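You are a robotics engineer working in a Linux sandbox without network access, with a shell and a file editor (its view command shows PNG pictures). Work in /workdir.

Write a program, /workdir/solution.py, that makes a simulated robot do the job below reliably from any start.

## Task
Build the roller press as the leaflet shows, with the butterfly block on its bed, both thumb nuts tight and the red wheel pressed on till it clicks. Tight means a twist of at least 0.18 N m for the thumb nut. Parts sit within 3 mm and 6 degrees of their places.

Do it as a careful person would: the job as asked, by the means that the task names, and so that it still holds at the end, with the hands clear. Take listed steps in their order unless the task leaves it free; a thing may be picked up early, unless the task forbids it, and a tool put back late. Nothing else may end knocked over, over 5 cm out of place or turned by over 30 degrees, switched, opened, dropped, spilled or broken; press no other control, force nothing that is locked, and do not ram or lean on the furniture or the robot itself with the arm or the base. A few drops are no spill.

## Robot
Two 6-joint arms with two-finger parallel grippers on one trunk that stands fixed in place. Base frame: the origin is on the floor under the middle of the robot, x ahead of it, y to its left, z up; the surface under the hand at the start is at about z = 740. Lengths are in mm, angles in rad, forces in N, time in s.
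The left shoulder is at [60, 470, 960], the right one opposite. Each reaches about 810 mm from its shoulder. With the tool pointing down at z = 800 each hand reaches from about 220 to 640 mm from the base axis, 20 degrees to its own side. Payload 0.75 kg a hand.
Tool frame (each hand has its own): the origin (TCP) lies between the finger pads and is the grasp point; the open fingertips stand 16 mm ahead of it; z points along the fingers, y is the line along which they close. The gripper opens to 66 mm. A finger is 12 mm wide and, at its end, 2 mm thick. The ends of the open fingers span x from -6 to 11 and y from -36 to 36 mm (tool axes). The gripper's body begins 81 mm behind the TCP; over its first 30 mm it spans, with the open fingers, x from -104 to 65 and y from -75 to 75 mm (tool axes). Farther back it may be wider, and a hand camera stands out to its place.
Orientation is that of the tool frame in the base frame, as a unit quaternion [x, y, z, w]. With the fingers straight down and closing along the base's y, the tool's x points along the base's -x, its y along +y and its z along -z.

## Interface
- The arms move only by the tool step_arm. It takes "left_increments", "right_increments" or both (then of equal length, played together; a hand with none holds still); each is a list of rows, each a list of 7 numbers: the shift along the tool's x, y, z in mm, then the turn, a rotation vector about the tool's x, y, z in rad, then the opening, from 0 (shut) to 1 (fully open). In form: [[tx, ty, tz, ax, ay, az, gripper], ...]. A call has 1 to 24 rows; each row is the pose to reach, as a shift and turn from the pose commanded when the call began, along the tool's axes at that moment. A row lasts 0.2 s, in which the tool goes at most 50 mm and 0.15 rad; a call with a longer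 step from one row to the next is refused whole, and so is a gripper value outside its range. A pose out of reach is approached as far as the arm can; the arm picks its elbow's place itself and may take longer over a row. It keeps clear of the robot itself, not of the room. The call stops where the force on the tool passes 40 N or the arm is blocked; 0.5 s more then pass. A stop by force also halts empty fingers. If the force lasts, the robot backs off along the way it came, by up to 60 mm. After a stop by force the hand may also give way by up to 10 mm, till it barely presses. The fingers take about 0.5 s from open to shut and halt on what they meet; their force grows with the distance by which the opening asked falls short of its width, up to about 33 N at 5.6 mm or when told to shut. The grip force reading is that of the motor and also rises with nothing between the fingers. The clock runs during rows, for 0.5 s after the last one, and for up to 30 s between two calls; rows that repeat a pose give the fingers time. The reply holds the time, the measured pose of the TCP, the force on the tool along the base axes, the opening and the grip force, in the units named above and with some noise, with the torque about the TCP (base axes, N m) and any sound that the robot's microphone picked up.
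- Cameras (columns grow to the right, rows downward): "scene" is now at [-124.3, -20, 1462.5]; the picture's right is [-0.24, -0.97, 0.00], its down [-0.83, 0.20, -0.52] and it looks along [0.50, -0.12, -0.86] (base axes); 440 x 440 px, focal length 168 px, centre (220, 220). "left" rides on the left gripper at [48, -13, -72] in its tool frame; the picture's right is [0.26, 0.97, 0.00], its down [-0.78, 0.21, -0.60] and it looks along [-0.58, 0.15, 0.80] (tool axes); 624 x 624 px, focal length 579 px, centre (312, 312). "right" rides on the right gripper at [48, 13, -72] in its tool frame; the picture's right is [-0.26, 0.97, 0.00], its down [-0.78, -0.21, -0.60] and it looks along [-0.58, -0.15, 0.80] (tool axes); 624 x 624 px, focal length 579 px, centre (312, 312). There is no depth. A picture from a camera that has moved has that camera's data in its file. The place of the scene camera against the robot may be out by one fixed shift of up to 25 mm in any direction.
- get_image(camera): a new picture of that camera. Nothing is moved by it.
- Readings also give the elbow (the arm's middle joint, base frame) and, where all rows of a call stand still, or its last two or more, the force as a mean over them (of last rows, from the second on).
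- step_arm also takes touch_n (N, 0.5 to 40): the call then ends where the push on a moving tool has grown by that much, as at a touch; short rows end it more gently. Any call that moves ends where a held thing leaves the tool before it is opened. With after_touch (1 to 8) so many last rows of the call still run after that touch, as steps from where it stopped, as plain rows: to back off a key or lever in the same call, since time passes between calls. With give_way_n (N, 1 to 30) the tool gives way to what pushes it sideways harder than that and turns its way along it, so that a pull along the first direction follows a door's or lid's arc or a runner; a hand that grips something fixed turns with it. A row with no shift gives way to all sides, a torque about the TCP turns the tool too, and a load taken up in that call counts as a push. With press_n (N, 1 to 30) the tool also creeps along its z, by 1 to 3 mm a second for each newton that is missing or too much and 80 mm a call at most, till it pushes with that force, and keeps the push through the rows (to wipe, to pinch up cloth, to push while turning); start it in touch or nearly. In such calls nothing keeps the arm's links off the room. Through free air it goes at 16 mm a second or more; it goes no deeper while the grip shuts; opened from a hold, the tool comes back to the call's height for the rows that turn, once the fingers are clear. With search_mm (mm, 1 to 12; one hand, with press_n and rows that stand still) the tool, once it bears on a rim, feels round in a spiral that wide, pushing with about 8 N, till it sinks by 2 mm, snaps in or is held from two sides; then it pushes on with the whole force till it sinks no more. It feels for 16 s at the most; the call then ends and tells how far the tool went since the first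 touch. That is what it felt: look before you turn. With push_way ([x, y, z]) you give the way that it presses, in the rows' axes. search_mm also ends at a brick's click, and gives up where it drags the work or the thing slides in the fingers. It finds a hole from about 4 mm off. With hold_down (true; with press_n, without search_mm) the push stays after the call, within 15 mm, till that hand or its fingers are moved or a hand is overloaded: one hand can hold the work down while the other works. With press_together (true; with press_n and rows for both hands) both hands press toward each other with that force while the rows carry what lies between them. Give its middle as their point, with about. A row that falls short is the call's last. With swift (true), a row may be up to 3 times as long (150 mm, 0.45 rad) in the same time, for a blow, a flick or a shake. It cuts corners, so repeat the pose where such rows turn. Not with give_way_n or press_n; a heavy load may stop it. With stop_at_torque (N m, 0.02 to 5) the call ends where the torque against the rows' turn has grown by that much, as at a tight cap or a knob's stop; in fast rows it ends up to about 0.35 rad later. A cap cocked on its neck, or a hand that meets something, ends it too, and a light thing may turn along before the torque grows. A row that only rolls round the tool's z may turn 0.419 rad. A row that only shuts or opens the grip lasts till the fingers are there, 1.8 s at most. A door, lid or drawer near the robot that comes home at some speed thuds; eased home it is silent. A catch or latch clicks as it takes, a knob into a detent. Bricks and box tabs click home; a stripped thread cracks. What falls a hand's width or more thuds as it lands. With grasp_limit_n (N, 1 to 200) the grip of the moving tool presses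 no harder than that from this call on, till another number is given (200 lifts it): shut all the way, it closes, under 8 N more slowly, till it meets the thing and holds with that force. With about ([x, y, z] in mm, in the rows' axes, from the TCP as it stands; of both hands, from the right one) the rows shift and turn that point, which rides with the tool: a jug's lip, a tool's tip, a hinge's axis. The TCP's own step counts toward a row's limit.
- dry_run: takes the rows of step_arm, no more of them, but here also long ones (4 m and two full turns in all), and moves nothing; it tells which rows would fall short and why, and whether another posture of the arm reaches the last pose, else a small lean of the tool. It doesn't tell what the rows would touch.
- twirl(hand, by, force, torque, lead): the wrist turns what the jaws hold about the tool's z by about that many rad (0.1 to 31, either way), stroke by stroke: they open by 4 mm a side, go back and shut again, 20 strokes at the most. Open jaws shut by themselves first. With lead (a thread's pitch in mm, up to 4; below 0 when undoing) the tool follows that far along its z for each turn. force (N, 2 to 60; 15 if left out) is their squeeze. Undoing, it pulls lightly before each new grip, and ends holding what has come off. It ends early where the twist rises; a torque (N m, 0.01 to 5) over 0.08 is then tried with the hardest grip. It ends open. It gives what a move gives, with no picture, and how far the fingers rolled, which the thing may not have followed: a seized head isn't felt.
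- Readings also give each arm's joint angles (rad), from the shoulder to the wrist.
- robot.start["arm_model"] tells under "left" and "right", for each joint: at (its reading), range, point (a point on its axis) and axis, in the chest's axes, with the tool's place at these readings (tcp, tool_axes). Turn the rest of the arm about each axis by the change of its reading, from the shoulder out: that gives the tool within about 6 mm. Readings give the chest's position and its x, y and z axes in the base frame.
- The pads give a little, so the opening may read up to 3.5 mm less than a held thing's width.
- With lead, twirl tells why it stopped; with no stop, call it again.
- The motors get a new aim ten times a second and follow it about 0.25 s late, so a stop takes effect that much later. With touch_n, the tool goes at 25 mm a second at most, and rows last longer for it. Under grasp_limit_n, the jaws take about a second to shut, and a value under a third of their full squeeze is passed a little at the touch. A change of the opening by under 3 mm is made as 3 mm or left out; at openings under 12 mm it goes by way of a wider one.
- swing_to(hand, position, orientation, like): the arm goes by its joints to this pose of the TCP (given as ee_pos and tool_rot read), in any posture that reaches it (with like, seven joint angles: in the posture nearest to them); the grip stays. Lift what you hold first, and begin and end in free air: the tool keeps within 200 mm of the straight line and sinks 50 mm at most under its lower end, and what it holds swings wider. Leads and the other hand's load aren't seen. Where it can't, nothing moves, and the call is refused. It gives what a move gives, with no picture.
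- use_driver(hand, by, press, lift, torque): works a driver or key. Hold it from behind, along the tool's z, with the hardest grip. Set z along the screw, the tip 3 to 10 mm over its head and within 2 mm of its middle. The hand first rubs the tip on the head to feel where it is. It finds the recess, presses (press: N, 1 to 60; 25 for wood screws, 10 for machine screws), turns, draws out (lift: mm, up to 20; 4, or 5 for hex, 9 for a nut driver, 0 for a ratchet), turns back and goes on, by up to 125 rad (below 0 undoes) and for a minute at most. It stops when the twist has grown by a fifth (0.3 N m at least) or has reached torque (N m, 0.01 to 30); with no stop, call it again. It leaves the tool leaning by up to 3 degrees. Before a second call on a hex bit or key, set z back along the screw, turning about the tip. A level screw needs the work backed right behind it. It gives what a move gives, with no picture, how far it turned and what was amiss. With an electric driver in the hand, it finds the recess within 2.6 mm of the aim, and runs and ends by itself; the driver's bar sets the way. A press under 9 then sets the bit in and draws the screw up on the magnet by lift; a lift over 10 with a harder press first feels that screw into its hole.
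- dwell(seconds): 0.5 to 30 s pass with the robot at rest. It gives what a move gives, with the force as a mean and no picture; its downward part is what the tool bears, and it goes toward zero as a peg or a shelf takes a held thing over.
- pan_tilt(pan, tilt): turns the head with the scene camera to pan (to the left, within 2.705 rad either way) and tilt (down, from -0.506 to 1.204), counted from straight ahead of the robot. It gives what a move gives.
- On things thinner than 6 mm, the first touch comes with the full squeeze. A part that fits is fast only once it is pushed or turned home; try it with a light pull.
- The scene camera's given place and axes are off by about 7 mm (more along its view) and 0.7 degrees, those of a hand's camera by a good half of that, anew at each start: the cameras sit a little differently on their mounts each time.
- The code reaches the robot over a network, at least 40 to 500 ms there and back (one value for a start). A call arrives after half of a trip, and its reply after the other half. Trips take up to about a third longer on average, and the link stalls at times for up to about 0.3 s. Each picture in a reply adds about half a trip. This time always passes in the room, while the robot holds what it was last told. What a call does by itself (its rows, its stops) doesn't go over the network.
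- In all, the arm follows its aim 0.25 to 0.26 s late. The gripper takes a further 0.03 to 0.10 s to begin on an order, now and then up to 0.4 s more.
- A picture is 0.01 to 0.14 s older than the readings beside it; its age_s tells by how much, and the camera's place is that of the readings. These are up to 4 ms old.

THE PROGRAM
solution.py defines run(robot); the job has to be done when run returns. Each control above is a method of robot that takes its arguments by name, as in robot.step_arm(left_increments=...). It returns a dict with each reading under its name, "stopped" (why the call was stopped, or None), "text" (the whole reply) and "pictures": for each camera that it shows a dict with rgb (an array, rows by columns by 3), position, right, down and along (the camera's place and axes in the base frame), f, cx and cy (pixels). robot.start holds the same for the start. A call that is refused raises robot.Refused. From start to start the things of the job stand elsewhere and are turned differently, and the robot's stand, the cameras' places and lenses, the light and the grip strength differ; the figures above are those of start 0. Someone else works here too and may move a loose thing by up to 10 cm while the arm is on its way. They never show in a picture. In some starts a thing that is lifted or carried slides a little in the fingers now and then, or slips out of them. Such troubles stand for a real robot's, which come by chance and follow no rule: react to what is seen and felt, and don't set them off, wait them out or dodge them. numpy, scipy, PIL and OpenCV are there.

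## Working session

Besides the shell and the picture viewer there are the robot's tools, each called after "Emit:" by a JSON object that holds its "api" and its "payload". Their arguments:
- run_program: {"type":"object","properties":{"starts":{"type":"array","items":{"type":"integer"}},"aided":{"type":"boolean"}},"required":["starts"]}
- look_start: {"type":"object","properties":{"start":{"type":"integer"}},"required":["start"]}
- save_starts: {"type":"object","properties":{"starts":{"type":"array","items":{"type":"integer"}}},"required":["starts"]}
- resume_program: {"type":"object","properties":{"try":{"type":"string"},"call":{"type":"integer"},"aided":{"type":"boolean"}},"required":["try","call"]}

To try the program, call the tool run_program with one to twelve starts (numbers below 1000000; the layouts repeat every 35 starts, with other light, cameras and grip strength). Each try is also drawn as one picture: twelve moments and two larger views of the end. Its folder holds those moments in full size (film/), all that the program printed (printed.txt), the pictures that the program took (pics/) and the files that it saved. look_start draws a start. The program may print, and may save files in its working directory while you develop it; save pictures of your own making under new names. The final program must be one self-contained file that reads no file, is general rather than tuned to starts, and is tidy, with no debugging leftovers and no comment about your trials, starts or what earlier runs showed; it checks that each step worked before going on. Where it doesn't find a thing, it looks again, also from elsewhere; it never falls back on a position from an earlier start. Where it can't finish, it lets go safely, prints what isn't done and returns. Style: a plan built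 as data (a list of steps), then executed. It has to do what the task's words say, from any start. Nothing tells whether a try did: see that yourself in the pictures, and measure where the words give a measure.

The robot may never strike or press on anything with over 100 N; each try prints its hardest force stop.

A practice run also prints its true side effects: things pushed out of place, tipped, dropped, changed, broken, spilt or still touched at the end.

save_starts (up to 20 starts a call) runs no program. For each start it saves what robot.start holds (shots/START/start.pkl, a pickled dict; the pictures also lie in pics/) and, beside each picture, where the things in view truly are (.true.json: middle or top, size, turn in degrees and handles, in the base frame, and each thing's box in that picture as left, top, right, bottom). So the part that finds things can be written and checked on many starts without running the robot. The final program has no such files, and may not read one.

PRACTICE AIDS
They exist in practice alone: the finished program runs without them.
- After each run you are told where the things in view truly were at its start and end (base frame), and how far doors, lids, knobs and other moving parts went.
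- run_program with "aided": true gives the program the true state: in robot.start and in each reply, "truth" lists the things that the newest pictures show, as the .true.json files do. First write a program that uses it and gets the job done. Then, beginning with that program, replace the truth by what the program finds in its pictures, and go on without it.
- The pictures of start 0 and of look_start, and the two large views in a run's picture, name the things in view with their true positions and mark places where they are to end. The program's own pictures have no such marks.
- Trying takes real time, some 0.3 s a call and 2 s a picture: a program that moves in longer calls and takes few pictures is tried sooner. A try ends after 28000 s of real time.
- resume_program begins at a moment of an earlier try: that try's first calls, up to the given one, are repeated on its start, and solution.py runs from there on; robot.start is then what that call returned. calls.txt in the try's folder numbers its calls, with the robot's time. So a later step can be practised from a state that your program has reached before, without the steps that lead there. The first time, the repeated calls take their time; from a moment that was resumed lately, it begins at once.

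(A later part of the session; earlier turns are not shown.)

```bash
cd /workdir/dev && cat scout.py parts.py main.py; cat rj.py; cat x_spy.py x_try.py
```

```text
from layout import *
from body import *

BEARINGS = np.arange(-60, 61, 15)


class Scout:
    """Takes the arms about safely and finds things with their cameras."""

    def __init__(self, robot):
        self.robot, self.body = robot, Body(robot)
        self.belief = self.body.belief
        self.world, self.head = World(self.belief, self.body.arms), Head(self.belief, robot.start)
        self.dice, self.intent = np.random.default_rng(0), []
        self.lenses = {arm: Picture(robot.start["pictures"][arm.name], arm, []) for arm in self.body.arms}

    def look(self, eye):
        return self.world.picture(self.robot.get_image(camera=eye.name)["pictures"][eye.name], eye)

    def held(self, arm):
        return [thing for thing in self.world.things if thing.carrier is arm]

    def room(self, arm, also=()):
        return room_in(self.world, *self.held(arm), also=arm_solids(self.body.other(arm)) + list(also))

    def travel(self, arm, q):
        """Takes an arm to a posture by a clear path. False if there is none."""
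        paths = route(arm, q, self.room(arm), self.held(arm))
        for path, speed in zip(paths or (), (18, 32, 14)):
            if len(path):
                self.body.follow(arm, path, speed)
        return paths is not None

    def go(self, arm, q):
        """Takes an arm to a posture; the other arm makes way if need be, unless its hand is busy."""
        if np.isnan(q).any():
            raise Trouble(f"a pose is out of the {arm.name} arm's reach")
        other = self.body.other(arm)
        busy = other.opening < OPEN
        stays = busy or Room(arm_solids(other)).gap(movers(arm, q, self.held(arm)), 70) >= 70
        if not (stays and self.travel(arm, q) or not busy and self.park(other) and self.travel(arm, q)):
            raise Trouble(f"no clear path for the {arm.name} arm")

    def park(self, arm):
        return abs(arm.q - parked(arm)).max() < 0.1 or self.travel(arm, parked(arm))

    def sight(self, arm, camera, points, blockers):
        """Which points an arm's camera would show from a pose."""
        back = inv(camera)
        fingers = [(solid, T, 2) for solid, T in hand_solids(inv(arm.lens.value), arm.width)[:2]]
        return self.lenses[arm].shows(apply(back, points), fingers + [(solid, back @ T, 1) for solid, T in blockers])

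    def visit(self, arm, choices, also=()):
        """Takes an arm to the first of some postures that is clear, also of the solids given. False if none is."""
        room = self.room(arm, also)
        for q in choices:
            if room.gap(movers(arm, q, self.held(arm)), 25) >= 25 and self.travel(arm, q):
                self.body.relax(arm)
                return True
        return False

    def face(self, arm, focus, subjects, also=(), bearings=BEARINGS, slopes=(25, 35, 45, 55), distances=(230, 280, 330, 390)):
        """Turns an arm's camera on the focus from where it best shows the subjects' edges near there."""
        q, cameras = views(arm, focus, bearings, slopes, distances)
        standing = [(thing.shape, thing.pose()) for thing in self.world.real() if thing.carrier not in self.body.arms]
        blockers = [(shape, T) for shape, T in standing if np.linalg.norm(apply(T, shape.middle) - focus) < 200]
        blockers += [(ROBOT_PLATE, np.eye(4)), *also]
        worth = np.array([1 / np.linalg.norm(camera[:3, 3] - focus) for camera in cameras]) * np.exp(-0.3 * abs(q - arm.q).max(1))
        for shape, T in subjects:
            points = apply(T, shape.probes)
            points = points[np.argsort(np.linalg.norm(points - focus, axis=1))[:300]][::4]
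            others = [(solid, P) for solid, P in blockers if not np.allclose(P, T)]
            worth *= [self.sight(arm, camera, points, others).mean() + 0.02 for camera in cameras]
        return self.visit(arm, q[np.argsort(-worth)], also)

    def study(self, eye, kinds=PARTS):
        """Takes a picture, checks the known things against it and seeks those that are missing."""
        picture = self.look(eye)
        self.world.review(picture)
        for kind in kinds:
            if sum(thing.credit > 0.6 for thing in self.world.of(kind)) < kind.count:
                self.world.search(picture, kind)

    def get_bearings(self):
        """Finds the base and its surroundings, and learns from it how the arms and cameras truly sit."""
        for arm in self.body.arms:
            self.body.regain(arm)
            self.body.follow(arm, [parked(arm)])
            self.world.match_fingers(self.look(arm))
        self.study(self.head, (LEAFLET, BASE, BOARD))
        base = self.find(BASE)
        base.lay_flat()
        for arm in self.body.arms:
            for bearing in (-35, 0, 35):
                if self.face(arm, base.middle(), [(base.shape, base.pose())], bearings=(bearing - 10, bearing, bearing + 10),
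                             slopes=(40, 50, 60), distances=(300, 360)):
                    self.study(arm, (BOARD,))
            self.park(arm)

    def sweep(self, kinds, done, near=None, most=24):
        """Looks over the table from one place after another, first near a point if given, till done() holds."""
        if done():
            return True
        x, y = self.world.middle()
        grid = np.array([(a, b, TABLE + 15) for a in np.arange(x - 170, x + 330, 40) for b in np.arange(y - 520, y + 460, 40)])
        grid = grid[[self.world.on_table(point) for point in grid]]
        need = np.where(grid[:, 0] < x + 160, 1, 0.3)
        if near is not None:
            need = 0.02 * need + np.exp(-(np.linalg.norm(grid - near, axis=1) / 90) ** 2)
        options = []
        for arm in self.body.arms:
            for focus in self.dice.permutation(grid)[::5]:
                for q, camera in zip(*views(arm, focus, (-30, 0, 30), (50, 65, 80), (320,))):
                    close = np.linalg.norm(grid - camera[:3, 3], axis=1) < 430
                    options.append((arm, q, close & self.sight(arm, camera, grid, [])))
        for _ in range(most):
            if done():
                return True
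            options.sort(key=lambda option: -(option[2] @ need) * np.exp(-0.15 * abs(option[1] - option[0].q).max()))
            while options and not self.visit(options[0][0], [options[0][1]]):
                options.pop(0)
            if options:
                arm, _, shown = options.pop(0)
                self.study(arm, kinds)
                known = [(thing.shape, thing.pose()) for thing in self.world.real() if not thing.kind.fixed]
                camera = arm.camera()
                screens = [(solid, T) for solid, T in known if solid.radius > 22]
                clear = self.sight(arm, camera, grid, screens) | np.any([solid.distance(apply(inv(T), grid)) < 5 for solid, T in known], axis=0)
                need *= np.where(shown, np.where(clear, 0.3, 0.7), 1)
        return done()

    def loose(self, kind, credit=0.25):
        return [thing for thing in self.world.of(kind) if thing.carrier is None and thing.credit > credit]

    def recount(self):
        """Looks round the places where things have gone missing."""
        for kind, near in list(self.world.missed.items()):
            if kind in PARTS:
                self.sweep([kind], lambda: sum(thing.credit > 0.5 for thing in self.world.of(kind)) == kind.count, near, 10)
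        self.world.missed = {}

    def find(self, kind):
        """A loose thing of a kind; if none is known, it is looked for."""
        if not self.sweep([kind], lambda: self.loose(kind)):
            raise Trouble(f"no {kind.name} is to be seen")
        return self.loose(kind)[0]

    def survey(self):
        kinds = (*PARTS, BOARD)
        self.sweep(kinds, lambda: all(len(self.loose(kind, 0.4)) == kind.count for kind in kinds), most=20)
        self.world.missed = {}
        self.world.stands = [apply(thing.pose(), thing.shape.corners) for thing in self.world.real()
                             if thing.kind in (CHEEK, REST, DRIVE, ROLLER, WHEEL, BED, BRIDGE)]
from shape import *
from belief import *

UP = (0, 0, 1)
UPRIGHT = np.eye(3)
ON_SIDES = (UPRIGHT, rot("y", 90), rot("x", 90), rot("x", 180))
RODS = ((68, 16), (-68, -16))


def flat(outline, axis, at):
    return np.insert(np.array(outline, float), axis, at, axis=1)


def base_shape():
    outline = rounded(85, 70, 8)
    end = prism(np.vstack([outline[outline[:, 0] > 0], [(54.5, 70), (54.5, -70)]]), 2, 0, 20)
    plate = (mirrored([end] + mirrored([box(20.5, 54.5, 28.5, 70, 0, 20)], 1), 0)
             + mirrored([box(-20.5, 20.5, 56.5, 70, 0, 20), box(-20.5, 20.5, 28.5, 43.5, 0, 20)], 1)
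             + [box(-39.5, 39.5, -28.5, 28.5, 0, 20), box(-54.5, 54.5, -70, 70, 0, 8)])
    rods = [np.vstack([prism(circle(4, x, y, 16), 2, 20, 125), flat(circle(3, x, y, 16), 2, 128)]) for x, y in RODS]
    label = flat([(-76, -62.7), (-32, -62.7), (-32, -46.3), (-76, -46.3)], 2, 20)
    return Shape(plate + rods, ["green"] * len(plate) + [""], [(label, UP, "warm")], step=3)


def cheek_shape():
    prong = prism([(8.1, 26), (28, 26), (28, 100), (10.1, 100), (8.1, 98)], 0, -7, 7)
    return Shape(mirrored([prong], 1) + [box(-7, 7, -28, 28, 0, 26)], ["green"])


def rest_shape():
    head = prism([(-20, 33), (20, 33), (34, 48), (34, 55), (-34, 55), (-34, 48)], 1, -6, 6)
    ear = prism([(29, 55), (34, 55), (34, 61), (30.6, 61), (29, 59.4)], 1, -6, 6)
    return Shape([box(-20, 20, -6, 6, 0, 33), head] + mirrored([ear], 0), ["white"])


def slider_shape(height, paint, notch_below):
    """A bearing or a pressure block: a notched body between two flanges."""
    (y0, z0), (y1, z1), y2 = (2.1, height - 10.6), (4.6, height - 7), 6.4
    halves = ([(0, 0), (7.7, 0), (7.7, z0), (0, z0)], [(y0, z0), (7.7, z0), (7.7, z1), (y1, z1)],
              [(y1, z1), (7.7, z1), (7.7, height), (y2, height)])
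    pieces = [prism(half, 0, -10.5, 10.5) for half in halves] + mirrored([box(7.8, 10.5, 7.7, 13, 0, height)], 0)
    pieces = [piece * (1, 1, -1) + (0, 0, height) if notch_below else piece for piece in mirrored(pieces, 1)]
    return Shape(pieces, [paint], step=1.5)


def roller_shape(reach, paint):
    return Shape([prism(circle(15, n=32), 0, -33.2, 33.2), prism(circle(4, n=16), 0, -59.7, reach)], [paint, "steel"], spin=0)


def bed_shape():
    frame = [box(-26, 26, -79.4, -75.4, 8.2, 12), box(-26, 26, -37.4, -33.4, 8.2, 12)] + mirrored([box(22, 26, -75.4, -37.4, 8.2, 12)], 0)
    return Shape([box(-28, 28, -85, 85, 0, 8.2)] + frame, ["dark"], step=2.5)


def block_shape():
    wing = np.array([(1.6, 8.3), (5, 11.4), (10, 13.7), (14, 13.9), (16.5, 12.7), (17.8, 10.6), (16.9, 6.2), (13.3, 1.9),
                     (8.3, -1.1), (11.6, -6.8), (12, -9.6), (10.7, -11.7), (7.6, -12.2), (4, -10.4), (2, -8.6)])
    butterfly = flat(np.vstack([wing, wing[::-1] * (-1, 1)]), 2, 13.5)
    return Shape([box(-20.8, 20.8, -17.8, 17.8, 0, 11.6)], ["warm"], [(butterfly, UP, "teal")])


def bridge_shape():
    holes = [(flat(circle(4.7, x, y, 12), 2, 10), UP, "") for x, y in RODS]
    return Shape([prism(rounded(82, 25, 6), 2, 0, 10)], ["green"], holes, step=2.5)


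def nut_shape():
    rings = ((12.25, 0), (12.85, 1.4), (12.85, 12.5), (12.45, 13.9), (11.55, 15))
    return Shape([np.vstack([flat(circle(radius), 2, z) for radius, z in rings])], ["gold"], step=1.5, spin=2)


def wheel_shape():
    disc = np.vstack([prism(circle(radius, n=32), 0, -x, x) for radius, x in ((24.6, 7), (24.3, 8.2), (23.6, 9))])
    return Shape([disc], ["red"], [(flat(circle(4.4, n=12), 0, -9), (-1, 0, 0), "")], spin=0)


def finger_pieces():
    """One finger; y counts from half the opening."""
    tip = flat([(-0.7, 0), (9.2, 0), (9.2, 2), (-0.7, 2)], 2, 15.1)
    waist = flat([(-17, 4.4), (18, 4.4), (18, 21.5), (-17, 21.5)], 2, -29)
    return [np.vstack([tip, waist]), np.vstack([waist, box(-29, 31, 6.5, 29, -62, -52)]), box(-21, 21, 8, 30, -81, -62)]


def palm_pieces(*sides):
    housing = prism([(-28, -152), (-28, -125), (-62, -122), (-95, -101), (-115, -122), (-75, -155)], 1, -23, 23)
    return [box(-24, 26, -75, 75, -107, -81), box(-28, 24, -20, 20, -200, -107), housing,
            *(box(26, 68, 0, 28 * side, -95, -66) for side in sides)]


class Kind:
    """A sort of thing: its shape, the patch of paint it is spotted by, how it may lie and be pinched."""

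    def __init__(self, name, count, shape, patch, pinches=(), lies=(UPRIGHT,), same_turned=True, rocks=False, askew=180):
        self.name, self.count, self.shape, self.pinches, self.lies, self.rocks = name, count, shape, pinches, lies, rocks
        self.paint, self.girth, self.patch = patch[0], patch[1], np.array(patch[2:] or shape.middle, float)
        self.same_turned, self.fixed, self.notched = same_turned, askew < 180, lies is ON_SIDES
        self.twins = [pose(R=rot("z", yaw)) for yaw in (0, 180)[:1 + same_turned]]
        if shape.spin is not None:
            self.twins = [twin @ pose(R=rot("xyz"[shape.spin], a)) for twin in self.twins for a in range(0, 360, 15)]
        tilts = [rot("zxz", (-a, 20, a)) for a in range(0, 360, 60) if rocks]
        turns = [rot("z", yaw) @ lie for lie in [*lies, *tilts] for yaw in range(-askew, askew + 1, 10)]
        turns = {self.looks(R): R for R in turns}.values()
        self.stances = [pose((0, 0, self.rise(pose(R=R)) - (R @ shape.middle)[2]), R) for R in turns]
        self.height = apply(self.stances[0], self.patch)[2]

    def looks(self, R):
        """A key that is the same for turns that cannot be told apart."""
        axes = slice(None) if self.shape.spin is None else self.shape.spin
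        return min(tuple((R @ twin[:3, :3])[:, axes].round(1).flat) for twin in self.twins)

    def rise(self, T):
        """About how high the middle stands over the table, turned as in T."""
        return 4 - ((self.shape.corners - self.shape.middle) @ T[2, :3]).min()


def pinches(across, width, *points, cost=0.0):
    """Ways to pinch across an axis, with the fingers' ends 5 mm beyond each point."""
    return [(across, width, point, cost) for point in points]


def slider_pinches(height, other):
    return (pinches(0, 21, (0, 0, height)) + pinches(0, 21, (0, 5, height), (0, 0, other), cost=0.7)
            + pinches(1, 26, (9, 0, 14), cost=2))


BOARD = Kind("board", 2, Shape([box(-150, 150, -125, 125, 0, 6)], ["grey"], step=5), ("grey", 130), askew=20)
LEAFLET = Kind("leaflet", 1, Shape([prism([(0, 0), (1, 0), (126, 269), (125, 269)], 1, -210, 210)], ["paper"], step=8),
               ("paper", 170), same_turned=False, askew=30)
BASE = Kind("base", 1, base_shape(), ("green", 80, 0, 0, 20), pinches(1, 13.5, (0, 63.2, 15.5), (0, -63.2, 15.5)),
            same_turned=False)
CHEEK = Kind("cheek", 2, cheek_shape(), ("green", 35), pinches(1, 56, (0, 0, 84)) + pinches(0, 14, (0, 18, 84), cost=1.5),
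             (UPRIGHT, rot("y", 90)))
BEARING = Kind("bearing", 2, slider_shape(20, "gold", False), ("gold", 16),
               slider_pinches(8, 14), ON_SIDES, rocks=True)
DRIVE = Kind("drive roller", 1, roller_shape(96, "steel"), ("steel", 25, 0, 0, 0), pinches(1, 30, (2, 0, -3)),
             same_turned=False)
REST = Kind("bed rest", 2, rest_shape(), ("white", 30), pinches(1, 12, (0, 0, 47)) + pinches(1, 12, (24, 0, 50), cost=0.7)
            + pinches(0, 40, (0, 4, 11), cost=3), (UPRIGHT, rot("x", 90)))
BED = Kind("bed", 1, bed_shape(), ("dark", 45), pinches(0, 56, (0, 0, 6.5)) + pinches(0, 56, (0, -35, 6.5), (0, 35, 6.5), cost=0.5)
           + pinches(0, 56, (0, -67, 6.5), (0, 70, 6.5), cost=3) + pinches(0, 56, (0, 0, 9), (0, -35, 9), cost=4), same_turned=False, rocks=True)
BLOCK = Kind("butterfly block", 1, block_shape(), ("teal", 14, 0, 0, 13), pinches(0, 42, (0, 0, 11)) + pinches(1, 36, (0, 0, 11)),
             same_turned=False, rocks=True)
ROLLER = Kind("top roller", 1, roller_shape(59.7, "blue"), ("blue", 25), pinches(1, 30, (0, 0, -3)))
PRESSER = Kind("pressure block", 2, slider_shape(26, "black", True), ("black", 17),
               slider_pinches(20, 14), ON_SIDES, rocks=True)
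BRIDGE = Kind("bridge", 1, bridge_shape(), ("green", 45), pinches(1, 50, (0, 0, 7)) + pinches(1, 50, (25, 0, 7), cost=1))
NUT = Kind("thumb nut", 2, nut_shape(), ("gold", 13), pinches(1, 25, (0, 0, 9.5)) + pinches(1, 25, (0, 0, 12), cost=1.5), same_turned=False, rocks=True)
WHEEL = Kind("wheel", 1, wheel_shape(), ("red", 24), pinches(1, 49, (0, 0, -3)), (UPRIGHT, rot("y", 90), rot("y", -90)),
             same_turned=False)
PARTS = (BASE, WHEEL, ROLLER, BLOCK, BRIDGE, CHEEK, NUT, BEARING, BED, REST, DRIVE, PRESSER)


class Step:
    """A step of the leaflet: a part, its place on the base, and how it gets there.

    The part comes in against the direction way, guided by the part of the earlier step host (else by the base)
    over the last travel mm. It has found the guide once it is in by bite mm, is lined up anew where the guide
    narrows, ledge mm before its place, and is let go short mm before it. In its place it has some play, in mm
    along the base's axes and in degrees. It bears on the parts of the earlier steps under, which are seen to again after it."""

    def __init__(self, kind, at, travel, host=None, short=0.0, ledge=0.0, way=UP, bite=2.2, play=((0.5, 0.5, 0.3), 1),
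                 ending="seat", under=()):
        self.kind, self.place, self.travel, self.short, self.way = kind, pose(at), travel, short, np.array(way, float)
        self.host, self.bite, self.ledge, self.play, self.ending, self.under = host, bite, ledge, spread(*play), ending, under
        self.thing, self.unfastened = None, ending != "seat"
        self.seen = self.misses = self.visits = 0


def leaflet_steps():
    cheeks = [Step(CHEEK, (x, 0, 8), 12) for x in (47, -47)]
    drive = Step(DRIVE, (0, 0, 48), 64, ledge=21, play=((3, 0.4, 0.4), 0.3))
    bed = Step(BED, (0, 0, 63), 6, play=((0.8, 9, 0.3), 1))
    top = Step(ROLLER, (0, 0, 86), 26, play=((3, 0.4, 0.4), 0.3), under=[bed])
    return [
        *cheeks,
        *(Step(BEARING, (x, 0, 34), 74, cheek) for x, cheek in zip((47, -47), cheeks)),
        drive,
        *(Step(REST, (0, y, 8), 12) for y in (50, -50)),
        bed,
        Step(BLOCK, (0, -56.4, 71), 4, bed, bite=1.5, under=[bed]),
        top,
        *(Step(PRESSER, (x, 0, 80), 28, cheek, short=9, under=[top]) for x, cheek in zip((47, -47), cheeks)),
        Step(BRIDGE, (0, 0, 108), 20.5),
        *(Step(NUT, (*rod, 118), 10, bite=1.2, ending="screw") for rod in RODS),
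        Step(WHEEL, (93, 0, 48), 15, drive, way=(1, 0, 0), bite=9, ending="press_on", under=[bed]),
    ]
from job import *


def plan_for(job):
    """The whole job as a list of steps: what each is to achieve, the action, and what that acts on."""
    plan = [("find the base", job.get_bearings), ("find the parts", job.survey)]
    nuts = [step for step in job.steps if step.kind is NUT]
    for stage in (job.steps[:4], job.steps[4:]):
        plan.append(("bring the base within reach", job.site_base, stage))
        for step in stage:
            plan.append((f"fit the {step.kind.name}", job.fit, step))
            plan += [(f"see to the {earlier.kind.name} again", job.fit, earlier) for earlier in step.under]
            plan += [("tighten the thumb nut", job.fit, nut) for nut in nuts if step is nuts[-1]]
    return plan


def run(robot):
    job = Job(robot)
    plan = plan_for(job)
    while plan and job.persist(*plan[0][1:]):
        plan.pop(0)
    clear = job.persist(job.stand_clear, tries=3)
    undone = [name for name, *_ in plan] + ["take the hands clear"] * (not clear)
    print("Not done: " + "; ".join(undone) if undone else "The press is built.")
"""Replays the measurements of a step from its last carry on: replay(run, step) -> errors against the truth at contacts."""
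exec(open('rp.py').read())
NAMES={'cheek':'slotted cheek','bearing':'brass bearing','drive roller':'drive roller','bed rest':'bed rest','bed':'bed','butterfly block':'butterfly block','top roller':'top roller','pressure block':'pressure block','bridge':'bridge','thumb nut':'thumb nut','wheel':'wheel'}
def from_six(v): return pose(v[:3],Rotation.from_euler('xyz',v[3:],True).as_matrix())
_pics={}
def replay(run,k,most=9,show=None,rim=0):
    L=open(f'/workdir/runs/{run}/log.txt').read().split('\n')
    TR={int(l.split()[0]):eval(l.split(' ',1)[1]) for l in open(f'/workdir/runs/{run}/truth.txt')}
    num=lambda l:int(l[1:].split()[0])
    i0=next(i for i,l in enumerate(L) if f'] STEP {k} ' in l)
    i1=next(i for i in range(i0,len(L)) if 'attend eyes' in L[i])
    it=max(i for i in range(i0,i1) if '] take ' in L[i])
    S=load(run,max(c for c in cps(run) if c<=num(L[i0])))
    step=S.steps[k]; arm=getattr(S.body,L[it].split()[3])
    first=next(i for i in range(it,i1) if ' see ' in L[i] and ' off ' in L[i] and any('took' in l for l in L[it:i]))
    thing=S.world.of(step.kind); thing=[t for t in thing if t.carrier is None][0]; step.thing=thing
    def move(n):
        m=_index(run)[1]
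        for a in S.body.arms:
            r=m[(m[:,0]<n)&(m[:,1]==(a.name=='left'))][-1]; q=r[2:8]
            if abs(q-a.q).max()>0:
                keep=np.exp(-0.05-np.linalg.norm(q-a.q)/0.6)
                S.belief.loosen(a.slack,a.SLACK*np.sqrt(1-keep**2),keep); a.slack.value=twist(untwist(a.slack.value)*keep)
            a.q,a.width=q,r[26]
    move(num(L[first]))
    thing.carrier=arm; thing.credit=1; thing.place.value=inv(arm.tool())@S.target(step)@from_six(np.array(L[first].split(' off ')[1].split(),float))
    S.belief.loosen(thing.place,grip_cov(thing.place.value,(1.5,.4,1.5),(.8,1.5,.8)),keep=0)
    out=[]; contact=0; base=None
    for l in L[first:]:
        if 'release' in l or 'TROUBLE' in l or 'CHECKPOINT' in l or len(out)>=most: break
        touched=' adv [' in l or re.search(r'bring (-|%g )'%(step.travel+11),l)
        if touched:
            S.eyes=[]; S.remeasure(step); contact=2*(' adv [' in l)
        if '  see ' in l:
            n=num(l); move(n); pic=picture(S,run,n)
            things=[*dict.fromkeys([S.base,S.host(step)]),thing] if ' | ' in l else [thing]
            fits=[S.world.match(pic,t) for t in things]
            off=six(inv(S.target(step))@thing.pose())
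            if show: show(S,n,pic,fits,off)
            t=TR.get(n) or []; base=next((x for x in t if x[0]=='press base'),base)
            contact-=1
            if contact==0 and rim:
                along=S.offset(step)[0]
                if step.travel-along<step.bite+0.6:
                    S.belief.impose(thing.relative(S.host(step))[2:3],np.array([step.travel-0.3-along]),np.array([rim]))
            if contact==0 and base:
                t=t+(TR.get(n-1) or [])
                a=np.radians(base[2]); B=pose((*base[1][:2],742),rot('z',base[2]))
                mine=apply(inv(S.base.pose())@thing.pose(),thing.shape.middle)
                c=[apply(inv(B),np.array(x[1],float)) for x in t if NAMES[step.kind.name] in x[0]]
                if c: out.append(mine-min(c,key=lambda c:np.linalg.norm(c-mine)))
    return np.array(out)
def f1(v): return ' '.join(f'{x:.1f}' for x in np.ravel(v))
def cur():
    return getattr(JOB, 'step', None)
def rel(t):
    st = cur()
    if st is not None and st.thing is t and np.linalg.norm((JOB.target(st) - t.pose())[:3, 3]) < 110: return 'off ' + f1(six(inv(JOB.target(st)) @ t.pose()))
    return f1(six(t.pose()))
def _watch(self, eye, *things):
    picture = self.look(eye); fits = []
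    for t in things:
        fits.append(self.world.match(picture, t))
    overlay(self.world, picture, f'o{SPY.n:04d}', list(things))
    say('  see', eye.name[0], ' | '.join(f'{t.kind.name[:5]} ' + (f'e{f.edges*100:.0f} p{f.paint*100:.0f} s{f.share*100:.0f} u{f.surprise:.0f}' if f else 'none') for t, f in zip(things, fits)), rel(things[-1]))
    if SPY.truth:
        with open('truth.txt', 'a') as f: print(SPY.n, [(t['name'], t['centre'], t.get('yaw'), t.get('tilt')) for t in SPY.truth], file=f)
    return fits
Hands.watch = _watch
spy_on(World, 'review', after=lambda w, r, p: overlay(w, p, f'o{SPY.n:04d}'))
def _exam(w, f, p, t):
    if sys._getframe(2).f_code.co_name != 'review':
        overlay(w, p, f'o{SPY.n:04d}', [t]); say('  exam', t.kind.name, f'e{f.edges*100:.0f} p{f.paint*100:.0f} s{f.share*100:.0f} u{f.surprise:.0f}' if f else 'none', rel(t))
spy_on(World, 'examine', after=_exam)
spy_on(World, 'forget', before=lambda w, t: say('FORGET', t.kind.name, f1(t.middle())))
spy_on(World, 'fit_slid', after=lambda w, r, p, t, f: r and say('  SLID', f'{f.quality:.2f}->{r.quality:.2f}'))
spy_on(World, 'fit_shoved', after=lambda w, r, p, t, f: r and t.credit > 1 and say('  SHOVED', t.kind.name, f'{f.quality:.2f}->{r.quality:.2f}'))
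def state(a): return f'{[rel(t) for t in JOB.held(a)]} F {f1(a.force)} w {a.width}'
spy_on(Hands, 'release', before=lambda s, a, *r: say('release', state(a)))
spy_on(Body, 'advance', after=lambda b, r, a, p, t, *x, **k: say('   adv', state(a) if JOB.held(a) else f1(t - apply(a.tool(), p))))
spy_on(Job, 'site_base', after=lambda s, r, p: (say('SITED', f1(six(s.base.pose()))), checkpoint('sited')))
spy_on(Job, 'drag_base', before=lambda s, a, b, k, T: say('DRAG', f1(six(s.base.pose())), 'to', f1(six(T[-1])), len(T)))
spy_on(Scout, 'survey', after=lambda s, r: say('SURVEY', [(k.name, len(s.loose(k, .4))) for k in (*PARTS, BOARD) if len(s.loose(k, .4)) != k.count]))
def _sent(b, r, aims, **k):
    with open('motors.txt', 'a') as f:
        for a in aims: print(SPY.n, int(a.name == 'left'), *a.q, *a.aim, *a.way, *b.reply[a.name + '_ft_force'], *b.reply[a.name + '_torque'], a.width, file=f)
spy_on(Body, 'send', after=_sent)
def _trouble(self, *a): say('TROUBLE', *a); Exception.__init__(self, *a)
Trouble.__init__ = _trouble
START = int((re.findall(r'start(\d+)', os.getcwd()) or [0])[-1])

def lean(T): return round(np.degrees(np.arccos(-T[2, 2])))
spy_on(Hands, 'clasp', before=lambda s, a, t, b, k: say('take', a.name, t.kind.name, 'lean', lean(b.tools[k]), 'w', b.options[k][0].width, f1(six(t.pose()))), after=lambda s, r, a, t, b, k: say('  took', a.width, f1(six(inv(a.tool()) @ t.pose() @ r))))
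spy_on(Job, 'bring', after=lambda s, r, st, out, *a, **k: say(f'   bring {out}', state(st.thing.carrier)))
spy_on(Job, 'attend', after=lambda s, r, st, out, *x: say('  attend eyes', len(s.eyes), 'q', f1(st.thing.carrier.q)))
spy_on(Job, 'enter', after=lambda s, r, st, a: say('  ENTERED' if r else '  not in', st.kind.name, f1(a)))
spy_on(World, 'retrieve', after=lambda w, r, p, b: say('RETRIEVE', r and round(r.edges, 2), f1(six(b.pose()))))
def tool_off(a): return f1(six(inv(JOB.target(cur())) @ a.tool() @ PAD))
spy_on(Body, 'orbit', after=lambda b, r, a, x, p, w: say(f'    roll {x:.2f} q {a.q[5]:.3f} tw {a.twist:.3f} w {a.width} F', f1(a.force), '|', tool_off(a)))
spy_on(Job, 'wind_on', after=lambda s, r, st, a, t, n: say(f'  stroke {np.mean(t[-2:]):.3f} of {n}'))
spy_on(Job, 'tamp', before=lambda s, st: say('TAMP'))
spy_on(Job, 'reclaim', after=lambda s, r, st: say('RECLAIM', st.thing in s.world.things))
spy_on(World, 'trace', after=lambda w, r, p, t, x: say('TRACE', rel(t)))
def _strive(b, r, aims):
    if len(aims) > 1 and cur() is not None and cur().kind is WHEEL: say('   push', *[f'{a.name[0]} F {f1(a.force @ JOB.base.pose()[:3, :3])} at {tool_off(a)} w {a.width}' for a in aims])
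spy_on(Body, 'strive', after=_strive)
def _fit(s, st): s.step = st; say('STEP', s.steps.index(st), st.kind.name)
spy_on(Job, 'fit', before=_fit, after=lambda s, r, st: (say('DONE', st.kind.name, rel(st.thing)), checkpoint(st.kind.name)))
spy_on(Job, 'behold', after=lambda s, r, st: say('BEHOLD', r, len(s.eyes), round(st.seen, 2)))
for name in ('screw', 'press_on'): spy_on(Job, name, before=lambda s, st: checkpoint('before ' + st.ending))
START = int((re.findall(r'start(\d+)', os.getcwd()) or [0])[-1])
LIMIT = 3200
def run(robot):
    S = begin(robot, Job)
    plan = plan_for(S)
    try:
        S.at = getattr(S, 'at', -1) + 0
        for S.at in range(max(S.at, 0), len(plan)):
            if SPY.clock > LIMIT or not S.persist(*plan[S.at][1:], tries=5): say('GIVE UP'); break
        else: S.at += 1
        S.persist(S.stand_clear, tries=2)
    except Exception: say(traceback.format_exc()); print(traceback.format_exc()[-300:])
    print('left:', len(plan) - S.at, plan[S.at][0] if S.at < len(plan) else '')
```

```bash
cd /workdir/dev && cat body.py flow.py fakeworld.py; cat reach.py
```

```text
from arm import *


class Trouble(Exception):
    """Something did not go as planned; the step may be tried again."""


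class Body:
    """Moves the arms and keeps their readings up to date."""

    def __init__(self, robot):
        self.robot, self.belief = robot, Belief()
        self.arms = [Arm(name, self.belief, robot.start) for name in ("left", "right")]
        self.left, self.right = self.arms
        self.reply, self.clicks = robot.start, 0

    def other(self, arm):
        return self.right if arm is self.left else self.left

    def note(self, reply):
        self.reply = reply
        self.clicks += "click" in reply["text"] or "snap" in reply["text"]
        for arm in self.arms:
            arm.read(reply)
        return reply

    def send(self, aims):
        """Sends rows of aims for one arm or both."""
        for first in range(0, max(map(len, aims.values())), 24):
            batch = {arm: rows[first:first + 24] for arm, rows in aims.items()}
            rows = {arm.name + "_increments": arm.rows(batch[arm], arm.opening) for arm in batch}
            reply = self.note(self.robot.step_arm(**rows))
            if reply["stopped"]:
                for arm in self.arms:
                    arm.aim, arm.adrift = arm.q, True
                raise Trouble(reply["stopped"])
            for arm in batch:
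                arm.arrive(batch[arm], reply["text"])
            if "out of reach" in reply["text"]:
                raise Trouble("the arm fell short of its pose")

    def regain(self, arm):
        """Sets the aim anew, to where the arm is, after the robot has changed it by itself. For free air only."""
        aim = arm.at_ease()
        T = arm.shoulder @ chain(aim)[-1]
        self.note(self.robot.swing_to(hand=arm.name, position=T[:3, 3].tolist(),
                                      orientation=Rotation.from_matrix(T[:3, :3]).as_quat().tolist(),
                                      like=np.insert(aim * arm.signs, 2, 0).tolist()))
        arm.aim, arm.way, arm.adrift = aim, np.zeros(6), False

    def follow(self, arm, path, speed=30.0, load=0):
        """Moves along a path of joint angles."""
        if np.isnan(path).any():
            raise Trouble("a pose is out of reach")
        aims, arm.way = arm.aims(paced([arm.q, *path], speed), load)
        self.send({arm: aims})

    def line(self, arm, T, speed=12.0):
        """Moves the tool straight to a pose."""
        self.follow(arm, arm.joints(np.array([between(arm.tool(), T, k / 6) for k in range(1, 7)])), speed)

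    def retreat(self, arm, by):
        """Shifts the tool, and leans it toward the shoulder as far as the arm's reach calls for."""
        T = arm.tool()
        axis = unit(np.cross((0, 0, 1), (arm.shoulder - T)[:3, 3])) @ T[:3, :3]
        goals = np.array([shifted(T @ twist(np.r_[0, 0, 0, axis * lean]), by) for lean in (0, 0.1, 0.2, 0.35)])
        self.line(arm, goals[np.isnan(arm.joints(goals)[:, 0]).argmin()], 7)

    def advance(self, arm, point, target, way):
        """Takes a point of the tool to a target ahead. If the hand points that way, the light joints alone steer."""
        T = arm.tool()
        by, steers = target - apply(T, point), T[:3, 2] @ way > 0.67
        q = arm.joints(shifted(T, way * (by @ way) if steers else by))
        if steers and not np.isnan(q).any():
            q += arm.swerve(q, point, target - apply(arm.tool(q), point), way)
        self.follow(arm, [q], 4.0)

    def strive(self, aims):
        """Shifts the aims of one arm or both, in step."""
        count = max(len(paced([arm.aim, aim], 12)) for arm, aim in aims.items())
        self.send({arm: np.linspace(arm.aim, aim, count + 1)[1:] for arm, aim in aims.items()})

    def relax(self, *arms):
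        self.strive({arm: arm.at_ease() for arm in arms})

    def roll(self, arm, angle):
        """Turns a hand about its own axis, by at most half a turn, till its last joint aims at an angle."""
        count = int(abs(angle - arm.aim[5]) / 0.35) + 1
        self.send({arm: np.linspace(arm.aim, [*arm.aim[:5], angle], count + 1)[1:]})

    def orbit(self, arm, angle, point, axis):
        """Turns a hand about an axis through a point of the tool, till its last joint aims at an angle."""
        count = int(abs(angle - arm.aim[5]) / 0.141) + 1
        turns = np.linspace(0, angle - arm.aim[5], count + 1)[1:, None] * np.eye(6)[5]
        drifts = apply(arm.tool(), point) - [apply(arm.tool(arm.q + turn), point) for turn in turns]
        self.send({arm: [arm.aim + turn + arm.swerve(arm.q + turn, point, drift, axis) for turn, drift in zip(turns, drifts)]})

    def grip(self, arm, opening):
        arm.opening = opening
        self.send({arm: [arm.aim]})
"""Flow test with a perfect kinematic robot and no vision:  python3 flow.py layouts..."""
from fakeworld import *
from main import *
import job as J, hands as H, traceback
class F: verdict=.4;quality=.8;share=.8;good=True;surprise=0
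World.forget=lambda *a:None
World.match=World.examine=lambda s,p,t:F
Scout.look=lambda s,e:None
Arm.pressing=lambda s,q,f,rub=1:s.aim
Arm.at_ease=lambda s:s.aim
Body.regain=lambda s,a:setattr(a,'adrift',False)
Arm.lag=lambda s:np.zeros(6)
LOG=[]
def send(self,aims,**k):
    for a,rows in aims.items():
        P=chain(np.array([a.aim,*rows]))[-1]
        d=np.array([untwist(inv(x)@y) for x,y in zip(P,P[1:])])
        pure=abs(d[:,:5]).max()<1e-6;assert abs(np.diff(np.array(a.rows(rows[:24],0))[:,3:6],axis=0)).max(initial=0)<.45
        assert np.linalg.norm(d[:,:3],axis=1).max()<50 and np.linalg.norm(d[:,3:],axis=1).max()<(.41 if pure else .15),'row too long'
        assert not pure or abs(rows[-1][5]-a.aim[5])<3.1
        S.clock+=.2*len(rows)+.8*(1+len(rows)//24)
        a.aim=rows[-1];q=a.aim
        for _ in range(3): q=a.aim-a.lead(q,a.way)
        a.q=q
        if a.opening==0: a.width=a.want
        else: a.width=a.opening
        names=[x.name for x in traceback.extract_stack()]
        a.twist=0
        if 'wind_on' in names and S.offset(S.step)[0]<.9: a.twist=-.35
        if 'push_home' in names: self.clicks+=1;w=S.step.thing;w.place.value=inv(w.carrier.pose())@S.target(S.step)
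        if not S.held(a) and not {'travel','clasp','grip','relax','push_home','screw'}&set(names):
            g=S.room(a).gap(movers(a,a.q,[]),2)
            if g<.5: LOG.append(f'!{names[-4]}{g:.1f}'+str([(i,k,round(Room([o[:2]]).gap([m],2),1),o[0].radius.round()) for i,o in enumerate(S.room(a).obstacles) for k,m in enumerate(movers(a,a.q,[])) if Room([o[:2]]).gap([m],2)<.5]))
Body.send=send
tk=Hands.clasp
def clasp(s,a,t,b,k):
    a.want=b.options[k][0].width;LOG.append(f'{a.name[0]}{np.degrees(np.arccos(-b.tools[k][2,2]*.999999)):.0f}');return tk(s,a,t,b,k)
Hands.clasp=clasp
db=Job.drag_base
def drag(s,a,b,k,P):
    db(s,a,b,k,P);T=P[-1];LOG.append(f'({T[0,3]:.0f},{T[1,3]:.0f},{yaw_of(T):.0f};{len(P)})')
Job.drag_base=drag
at=Job.attend
def attend(s,st,out,*k):
    at(s,st,out,*k);LOG.append(f'q{st.thing.carrier.q[2]:.2f}'+('' if len(s.eyes)>1 else '-BLIND'))
Job.attend=attend
for i in map(int,sys.argv[1:]):
    t0=time.time();B,W=world_of(i)
    class R:
        start=B.robot.start
        class Refused(Exception): pass
    S=Job(R);S.body,S.world,S.belief,S.clock=B,W,B.belief,0
    S.lenses={a:Picture(R.start['pictures'][a.name],a,[]) for a in B.arms}
    W.of(BASE)[0].place.value[2,3]=742
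    for a in B.arms: a.adrift=False;B.follow(a,[parked(a)])
    W.stands=[apply(t.pose(),t.shape.corners) for t in W.real() if t.kind in (CHEEK,REST,DRIVE,ROLLER,WHEEL,BED,BRIDGE)]
    LOG.clear();ok=True
    for name,action,*st in plan_for(S)[2:]:
        if st and action==S.fit: S.step=st[0]
        if name.startswith('fit'):
            st0=st[0];LOG.append('|'+st0.kind.name[:2])
            if not S.loose(st0.kind):
                t=Thing(st0.kind,S.belief,st0.place,spread(1,1));t.carrier=S.base;t.credit=2;W.things.append(t);st0.thing=t;LOG.append('?');continue
        if not (ok:=S.persist(action,*st,tries=2)): break
    S.persist(S.stand_clear,tries=1)
    print(i,ok,' '.join(LOG),f'{S.clock:.0f}s cpu{time.time()-t0:.0f}',flush=True)
from dv import *
from layout import *
from truth import *
def world_of(i):
    B=fake(pickle.load(open(f'/workdir/shots/{i}/start.pkl','rb')));W=World(B.belief,B.arms);o=origin(i)
    T=truth(i)
    def add(k,P): t=Thing(k,B.belief,P,spread(1,1));t.credit=1;W.things.append(t)
    ch=[t for t in T if t['name']=='slotted cheek'][0];yl=ch['yaw']
    for t in T:
        k=kind_of(t['name'])
        if k is None or k is WHEEL: continue
        R=rot('z',yl if k in(DRIVE,ROLLER) else t['yaw'])
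        if t['tilt']>60 and k is PRESSER: R=rot('z',t['yaw'])@rot('y',90)
        P=pose(t['centre']-R@k.shape.middle,R)
        if k.rocks: P[2,3]=max(P[2,3],740)+(3 if 4<t['tilt']<60 else 0)
        add(k,P)
    top=W.of(ROLLER)[0].pose()
    add(WHEEL,top@pose((124,-5,10)))
    add(BOARD,top@pose((40,55,-21),rot('z',90)));add(BOARD,pose((o[0],o[1]-280,740)));add(LEAFLET,pose((o[0]+190,o[1]+30,740)))
    return B,W
from world import *

SLAB = Solid([box(-400, 1400, -1200, 1200, TABLE - 200, TABLE)], 2000)
SHELF = Solid([box(0, 500, 0, 600, -100, 310)], 25)
SWEEP = Solid([prism(circle(115, n=12), 2, -160, -75)], 25)
HAND_OUTLINE = np.insert(np.vstack([*finger_pieces(), *palm_pieces(-1, 1)]), 3, 1, axis=1)
BACK_OFF = 45.0
HOVER = 14.0
STROKE = 2.8


class Room:
    """A set of obstacles, and the tool poses among them that have led to trouble."""

    def __init__(self, obstacles, snags=()):
        self.snags = snags
        self.obstacles = [(solid, T, inv(T)) for solid, T in obstacles]
        self.backs = np.array([back for _, _, back in self.obstacles])
        self.low, self.high = np.array([(solid.low, solid.high) for solid, _ in obstacles]).transpose(1, 0, 2)

    def gap(self, movers, limit):
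        """How near the movers come to an obstacle, or limit if that is less."""
        for solid, T in movers:
            middle = (self.backs @ T @ np.append(solid.middle, 1))[:, :3]
            apart = np.linalg.norm(middle - middle.clip(self.low, self.high), axis=1) - solid.radius
            for k in np.flatnonzero(apart < limit):
                other, _, back = self.obstacles[k]
                M = back @ T
                limit = other.nearest(apply(M, solid.probes), limit)
                limit = solid.nearest(apply(inv(M), other.probes), limit)
                if limit <= 0:
                    return 0.0
        return limit


def obstacles(world, *but):
    """The table, the robot's own plate, the shelf to the left of the table, and the things."""
    furniture = [(SLAB, np.eye(4)), (ROBOT_PLATE, np.eye(4)), (SHELF, pose((*world.middle() + (35, 465), TABLE)))]
    return furniture + [(thing.shape, thing.pose()) for thing in world.real() if thing not in but]


def room_in(world, *but, also=()):
    return Room(obstacles(world, *but) + list(also), world.snags)


def strain(q):
    """How awkward postures are: stretched out, near a joint's end, or out of reach (inf)."""
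    stretched = np.maximum(0.95 - q[..., 2], 0) / 0.25
    cramped = np.maximum(0.25 - np.minimum(q - LOWEST, HIGHEST - q), 0) / 0.12
    straight = np.maximum(0.62 - q[..., 2], 0) / 0.07
    return np.where(q[..., 2] > 0.42, stretched ** 2 + straight ** 2 + (cramped ** 2).sum(-1), np.inf)


def off_robot(tools):
    """Whether a hand in these poses keeps off the robot's own plate."""
    x, z = np.moveaxis(tools[..., [0, 2], :] @ HAND_OUTLINE.T, -2, 0)
    return ((x > ROBOT_PLATE.high[0]) | (z > ROBOT_PLATE.high[2])).all(-1)


class Grasp:
    """Where the tool is in a thing's frame while it holds it."""

    def __init__(self, T, width, cost=0.0):
        self.T, self.width, self.cost = T, width, cost


@functools.cache
def grasps(kind):
    """The grasps of a kind in which nothing but the pads touch it."""
    leans = range(-40, 41, 20) if kind is NUT else range(-140, 141, 10) if kind in (BEARING, PRESSER) else range(-70, 71, 10)
    itself, found = Room([(kind.shape, np.eye(4))]), []
    for (across, width, point, cost), flip, lean in itertools.product(kind.pinches, (0, 180), leans):
        dip = 5 * (abs(np.sin(np.radians(lean))) + np.cos(np.radians(lean)) - 1)
        R = rot("z", 90 * (1 - across) + flip) @ DOWN @ rot("y", lean)
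        T = pose(np.add(point, (0, 0, dip)), R) @ inv(PAD)
        if all(itself.gap(hand_solids(T @ pose((0, 0, -back)), width + 6), 2) >= 2 for back in (0, 15, 30, 45)):
            found.append(Grasp(T, width, cost + (lean / 35) ** 2))
    return found


def pokes(kind):
    """The poses in which shut fingers touch the middle of a kind's top."""
    top = (0, 0, kind.shape.high[2] + 5)
    return [Grasp(pose(top, rot("z", yaw) @ DOWN @ rot("y", lean)) @ inv(PAD), 0, abs(lean) / 15)
            for yaw in range(0, 180, 30) for lean in (-30, -15, 0, 15, 30)]


class Berth:
    """A place at which a thing is taken up or put down, with the ways in which a hand can do so.

    The thing moves along way over the length of travel; the open hand moves along its fingers."""

    def __init__(self, kind, T, way, travel, room, spare, only=None):
        self.kind, self.T, self.room, self.spare, self.grasps = kind, T, room, spare, only or grasps(kind)
        self.way, self.travel = np.array(way, float), travel
        self.options = [(grasp, T @ twin @ grasp.T) for grasp in self.grasps for twin in kind.twins]
        self.index = np.repeat(np.arange(len(self.grasps)), len(kind.twins))
        self.tools = np.array([tool for _, tool in self.options])
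        self.stations = np.stack([self.tools @ pose((0, 0, -BACK_OFF)), self.tools, shifted(self.tools, self.way * travel)], 1)
        self.crowding = np.where(self.tools[:, 2, 2] < -0.25, np.nan, np.inf)
        self.chosen, self.shunned = {}, np.zeros(len(self.options))
        for snag in room.snags:
            self.shunned += 3 * (np.linalg.norm((self.tools - snag)[:, :3] / (0.6, 0.6, 0.6, 40), axis=(1, 2)) < 1)

    def serving(self, only):
        """The same berth for these grasps."""
        return self if only is self.grasps else type(self)(self.kind, self.T, self.way, self.travel, self.room, self.spare, only)

    def twin(self, k):
        return self.kind.twins[k % len(self.kind.twins)]

    def opening(self, k):
        return min(self.options[k][0].width + self.spare, OPEN)

    def tightness(self, k):
        """The cost of the hand's coming close to other things with option k."""
        if np.isnan(self.crowding[k]):
            grasp, tool = self.options[k]
            sweep = [(tool @ pose((0, 0, -back)), self.opening(k)) for back in np.linspace(0, BACK_OFF, 4)]
            sweep += [(shifted(tool, self.way * up), grasp.width) for up in np.arange(self.travel, 0, -15)]
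            gap = 6.0
            for T, opening in sweep:
                gap = gap and self.room.gap(hand_solids(T, opening), gap)
            self.crowding[k] = ((6 - gap) / 3) ** 2 if gap > 0.9 else np.inf
        return self.crowding[k]

    def strains(self, arm, frames=np.eye(4), wanted=True):
        """The arm's strain for each option that is wanted, with the berth put into each of the frames."""
        live = np.flatnonzero((self.crowding != np.inf) & wanted)
        tools = frames[..., None, None, :, :] @ self.stations[live]
        q = arm.joints(tools, rough=True)
        costs = np.full(frames.shape[:-2] + (len(self.options),), np.inf)
        steady = (abs(q - q[..., 1:2, :]).max((-1, -2)) < 1) & off_robot(tools[..., 1:, :, :]).all(-1)
        costs[..., live] = np.where(steady, self.effort(q, live) + self.shunned[live], np.inf)
        return costs

    def effort(self, q, live):
        return strain(q) @ (0.2, 0.4, 0.4)

    def best(self, arm):
        """For each grasp, the cheapest option and its cost."""
        if arm not in self.chosen:
            costs = self.strains(arm).reshape(-1, len(self.kind.twins))
            for g, row in enumerate(costs):
                least = np.inf
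                for k in np.argsort(row):
                    row[k] = row[k] + self.tightness(g * len(row) + k) if row[k] < least - 0.3 else np.inf
                    least = min(least, row[k])
            self.chosen[arm] = np.arange(len(costs)) * costs.shape[1] + costs.argmin(1), costs.min(1)
        return self.chosen[arm]

    def costs_in(self, arms, frames, given):
        """The least cost in each of the frames, over the arms and over the grasps that have a cost given."""
        costs = []
        for arm, prior in zip(arms, given):
            prior = (prior + np.array([grasp.cost for grasp in self.grasps]))[self.index]
            own = np.full(len(prior), np.inf)
            for k in np.argsort(prior):
                if prior[k] < own.min() + 4:
                    own[k] = prior[k] + self.tightness(k)
            costs.append((self.strains(arm, frames, own < own.min() + 4) + own).min(1))
        return np.min(costs, axis=0)

    def costs(self, arms):
        return [self.best(arm)[1] for arm in arms]


class Thread(Berth):
    """A nut's berth: the hand has to stand along the rod, best wound back for a long first stroke."""

    def effort(self, q, live):
        upright = self.tools[live, :3, 2] @ self.way < -0.975
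        return np.where(upright, super().effort(q, live) + 0.5 * abs(q[..., 1, 5] + STROKE), np.inf)


class Shaft(Berth):
    """The wheel's berth: the hand has to lean away from the press, where the other hand will hold it."""

    def effort(self, q, live):
        lean = -self.tools[live, :3, 2] @ self.way
        return np.where(lean > 0.26, super().effort(q, live) + 7 * np.maximum(0.6 - lean, 0), np.inf)


class Anywhere(Berth):
    """Stands in for a berth that is yet to be chosen, and so counts as within easy reach."""

    def strains(self, arm):
        return np.where(self.crowding == np.inf, np.inf, 0)


class Hold:
    """Stands in for the berth of a thing that is in a hand already: only the grasp that it is held by will do."""

    def __init__(self, thing):
        self.arm, self.grasps = thing.carrier, [Grasp(inv(thing.place.value), thing.carrier.width + 0.8)]

    def best(self, arm):
        return [0], np.array([0 if arm is self.arm else np.inf])

    def costs(self, arms):
        return [self.best(arm)[1] for arm in arms]


class Carry:
    """The easiest way for one of the arms to take a thing from one berth to another in one grip."""

    def __init__(self, thing, pick, place, arms):
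        self.thing, self.pick, self.place = thing, pick, place.serving(pick.grasps)
        costs = np.add(pick.costs(arms), self.place.costs(arms)) + [grasp.cost for grasp in pick.grasps]
        a, g = np.unravel_index(costs.argmin(), costs.shape)
        self.cost, self.arm = costs[a, g], arms[a]
        self.taking, self.putting = pick.best(self.arm)[0][g], self.place.best(self.arm)[0][g]


def movers(arm, q, held):
    """The parts of an arm that may meet something, with what it holds."""
    solids = arm_solids(arm, q)[:4]
    return solids + [(thing.shape, solids[2][1] @ thing.place.value) for thing in held]


def route(arm, goal, room, held, margin=18.0):
    """A clear way to the goal, as three paths of joint angles: up and out, across, and in. None if there is none."""

    @functools.cache
    def clear(a, b, need):
        count = int(abs(np.subtract(b, a)) @ (600, 600, 450, 200, 250, 120) / 25) + 2
        stations = np.random.default_rng(0).permutation(np.linspace(a, b, count))
        return all(room.gap(movers(arm, q, held), need) >= need for q in stations)

    def open_path(path, need):
        return all(clear(tuple(a), tuple(b), need) for a, b in zip(path, path[1:]))

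    def ways_out(q):
        T, gap = arm.tool(q), room.gap(movers(arm, q, held), margin)
        home = unit((arm.shoulder - T)[:3, 3] * (1, 1, 0))
        leans = np.array([0 * home, 0.6 * home, 0.7 * unit(T[:3, 3] * (-1, -1, 0)), -T[:3, 2] / max(-T[2, 2], 0.5) * (1, 1, 0)])
        ways = [np.array([q])]
        for first in range(len(leans)):
            way = ways[0]
            for _ in range(6):
                higher = arm.joints(np.array([shifted(arm.tool(way[-1]), 30 * (lean + UP)) for lean in np.roll(leans, -first, 0)]))
                free = (up for up in higher if abs(up - way[-1]).max() < 0.5 and open_path([way[-1], up], 0.6 * gap - 0.5))
                way = np.vstack([way, *itertools.islice(free, 1)])
                ways.append(way)
        return {way.round(3).tobytes(): way for way in ways}.values()

    legs = [(out, np.array([out[-1], *over, back[-1]]), back[::-1]) for out, back, over
            in itertools.product(ways_out(arm.q), ways_out(goal), ([], [parked(arm)]))]
    legs.sort(key=lambda paths: np.linalg.norm(np.diff(np.vstack(paths), axis=0)[:, :3], axis=1).sum())
    for need in (margin, margin / 2, margin / 4):
        for paths in legs:
            if all(clear(end, end, need) for end in map(tuple, paths[1])) and open_path(paths[1], need):
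                return [path[1:] for path in paths]
    return None


def parked(arm):
    return arm.joints(pose((290, 0.9 * arm.shoulder[1, 3], 1020), DOWN))


def views(arm, focus, bearings, slopes, distances):
    """The joints and the camera poses at which an arm's camera looks at the focus."""
    ahead = np.degrees(np.arctan2(*(focus - arm.shoulder[:3, 3])[1::-1]))
    turns = Rotation.from_euler("ZY", [(ahead + b, s) for b in bearings for s in slopes], degrees=True).as_matrix()
    cameras = np.array([pose(focus - d * R[:, 0], R[:, [1, 2, 0]]) for R in turns for d in distances])
    q = arm.joints(cameras @ inv(arm.lens.value))
    easy = strain(q) < 3
    return q[easy], cameras[easy]
```

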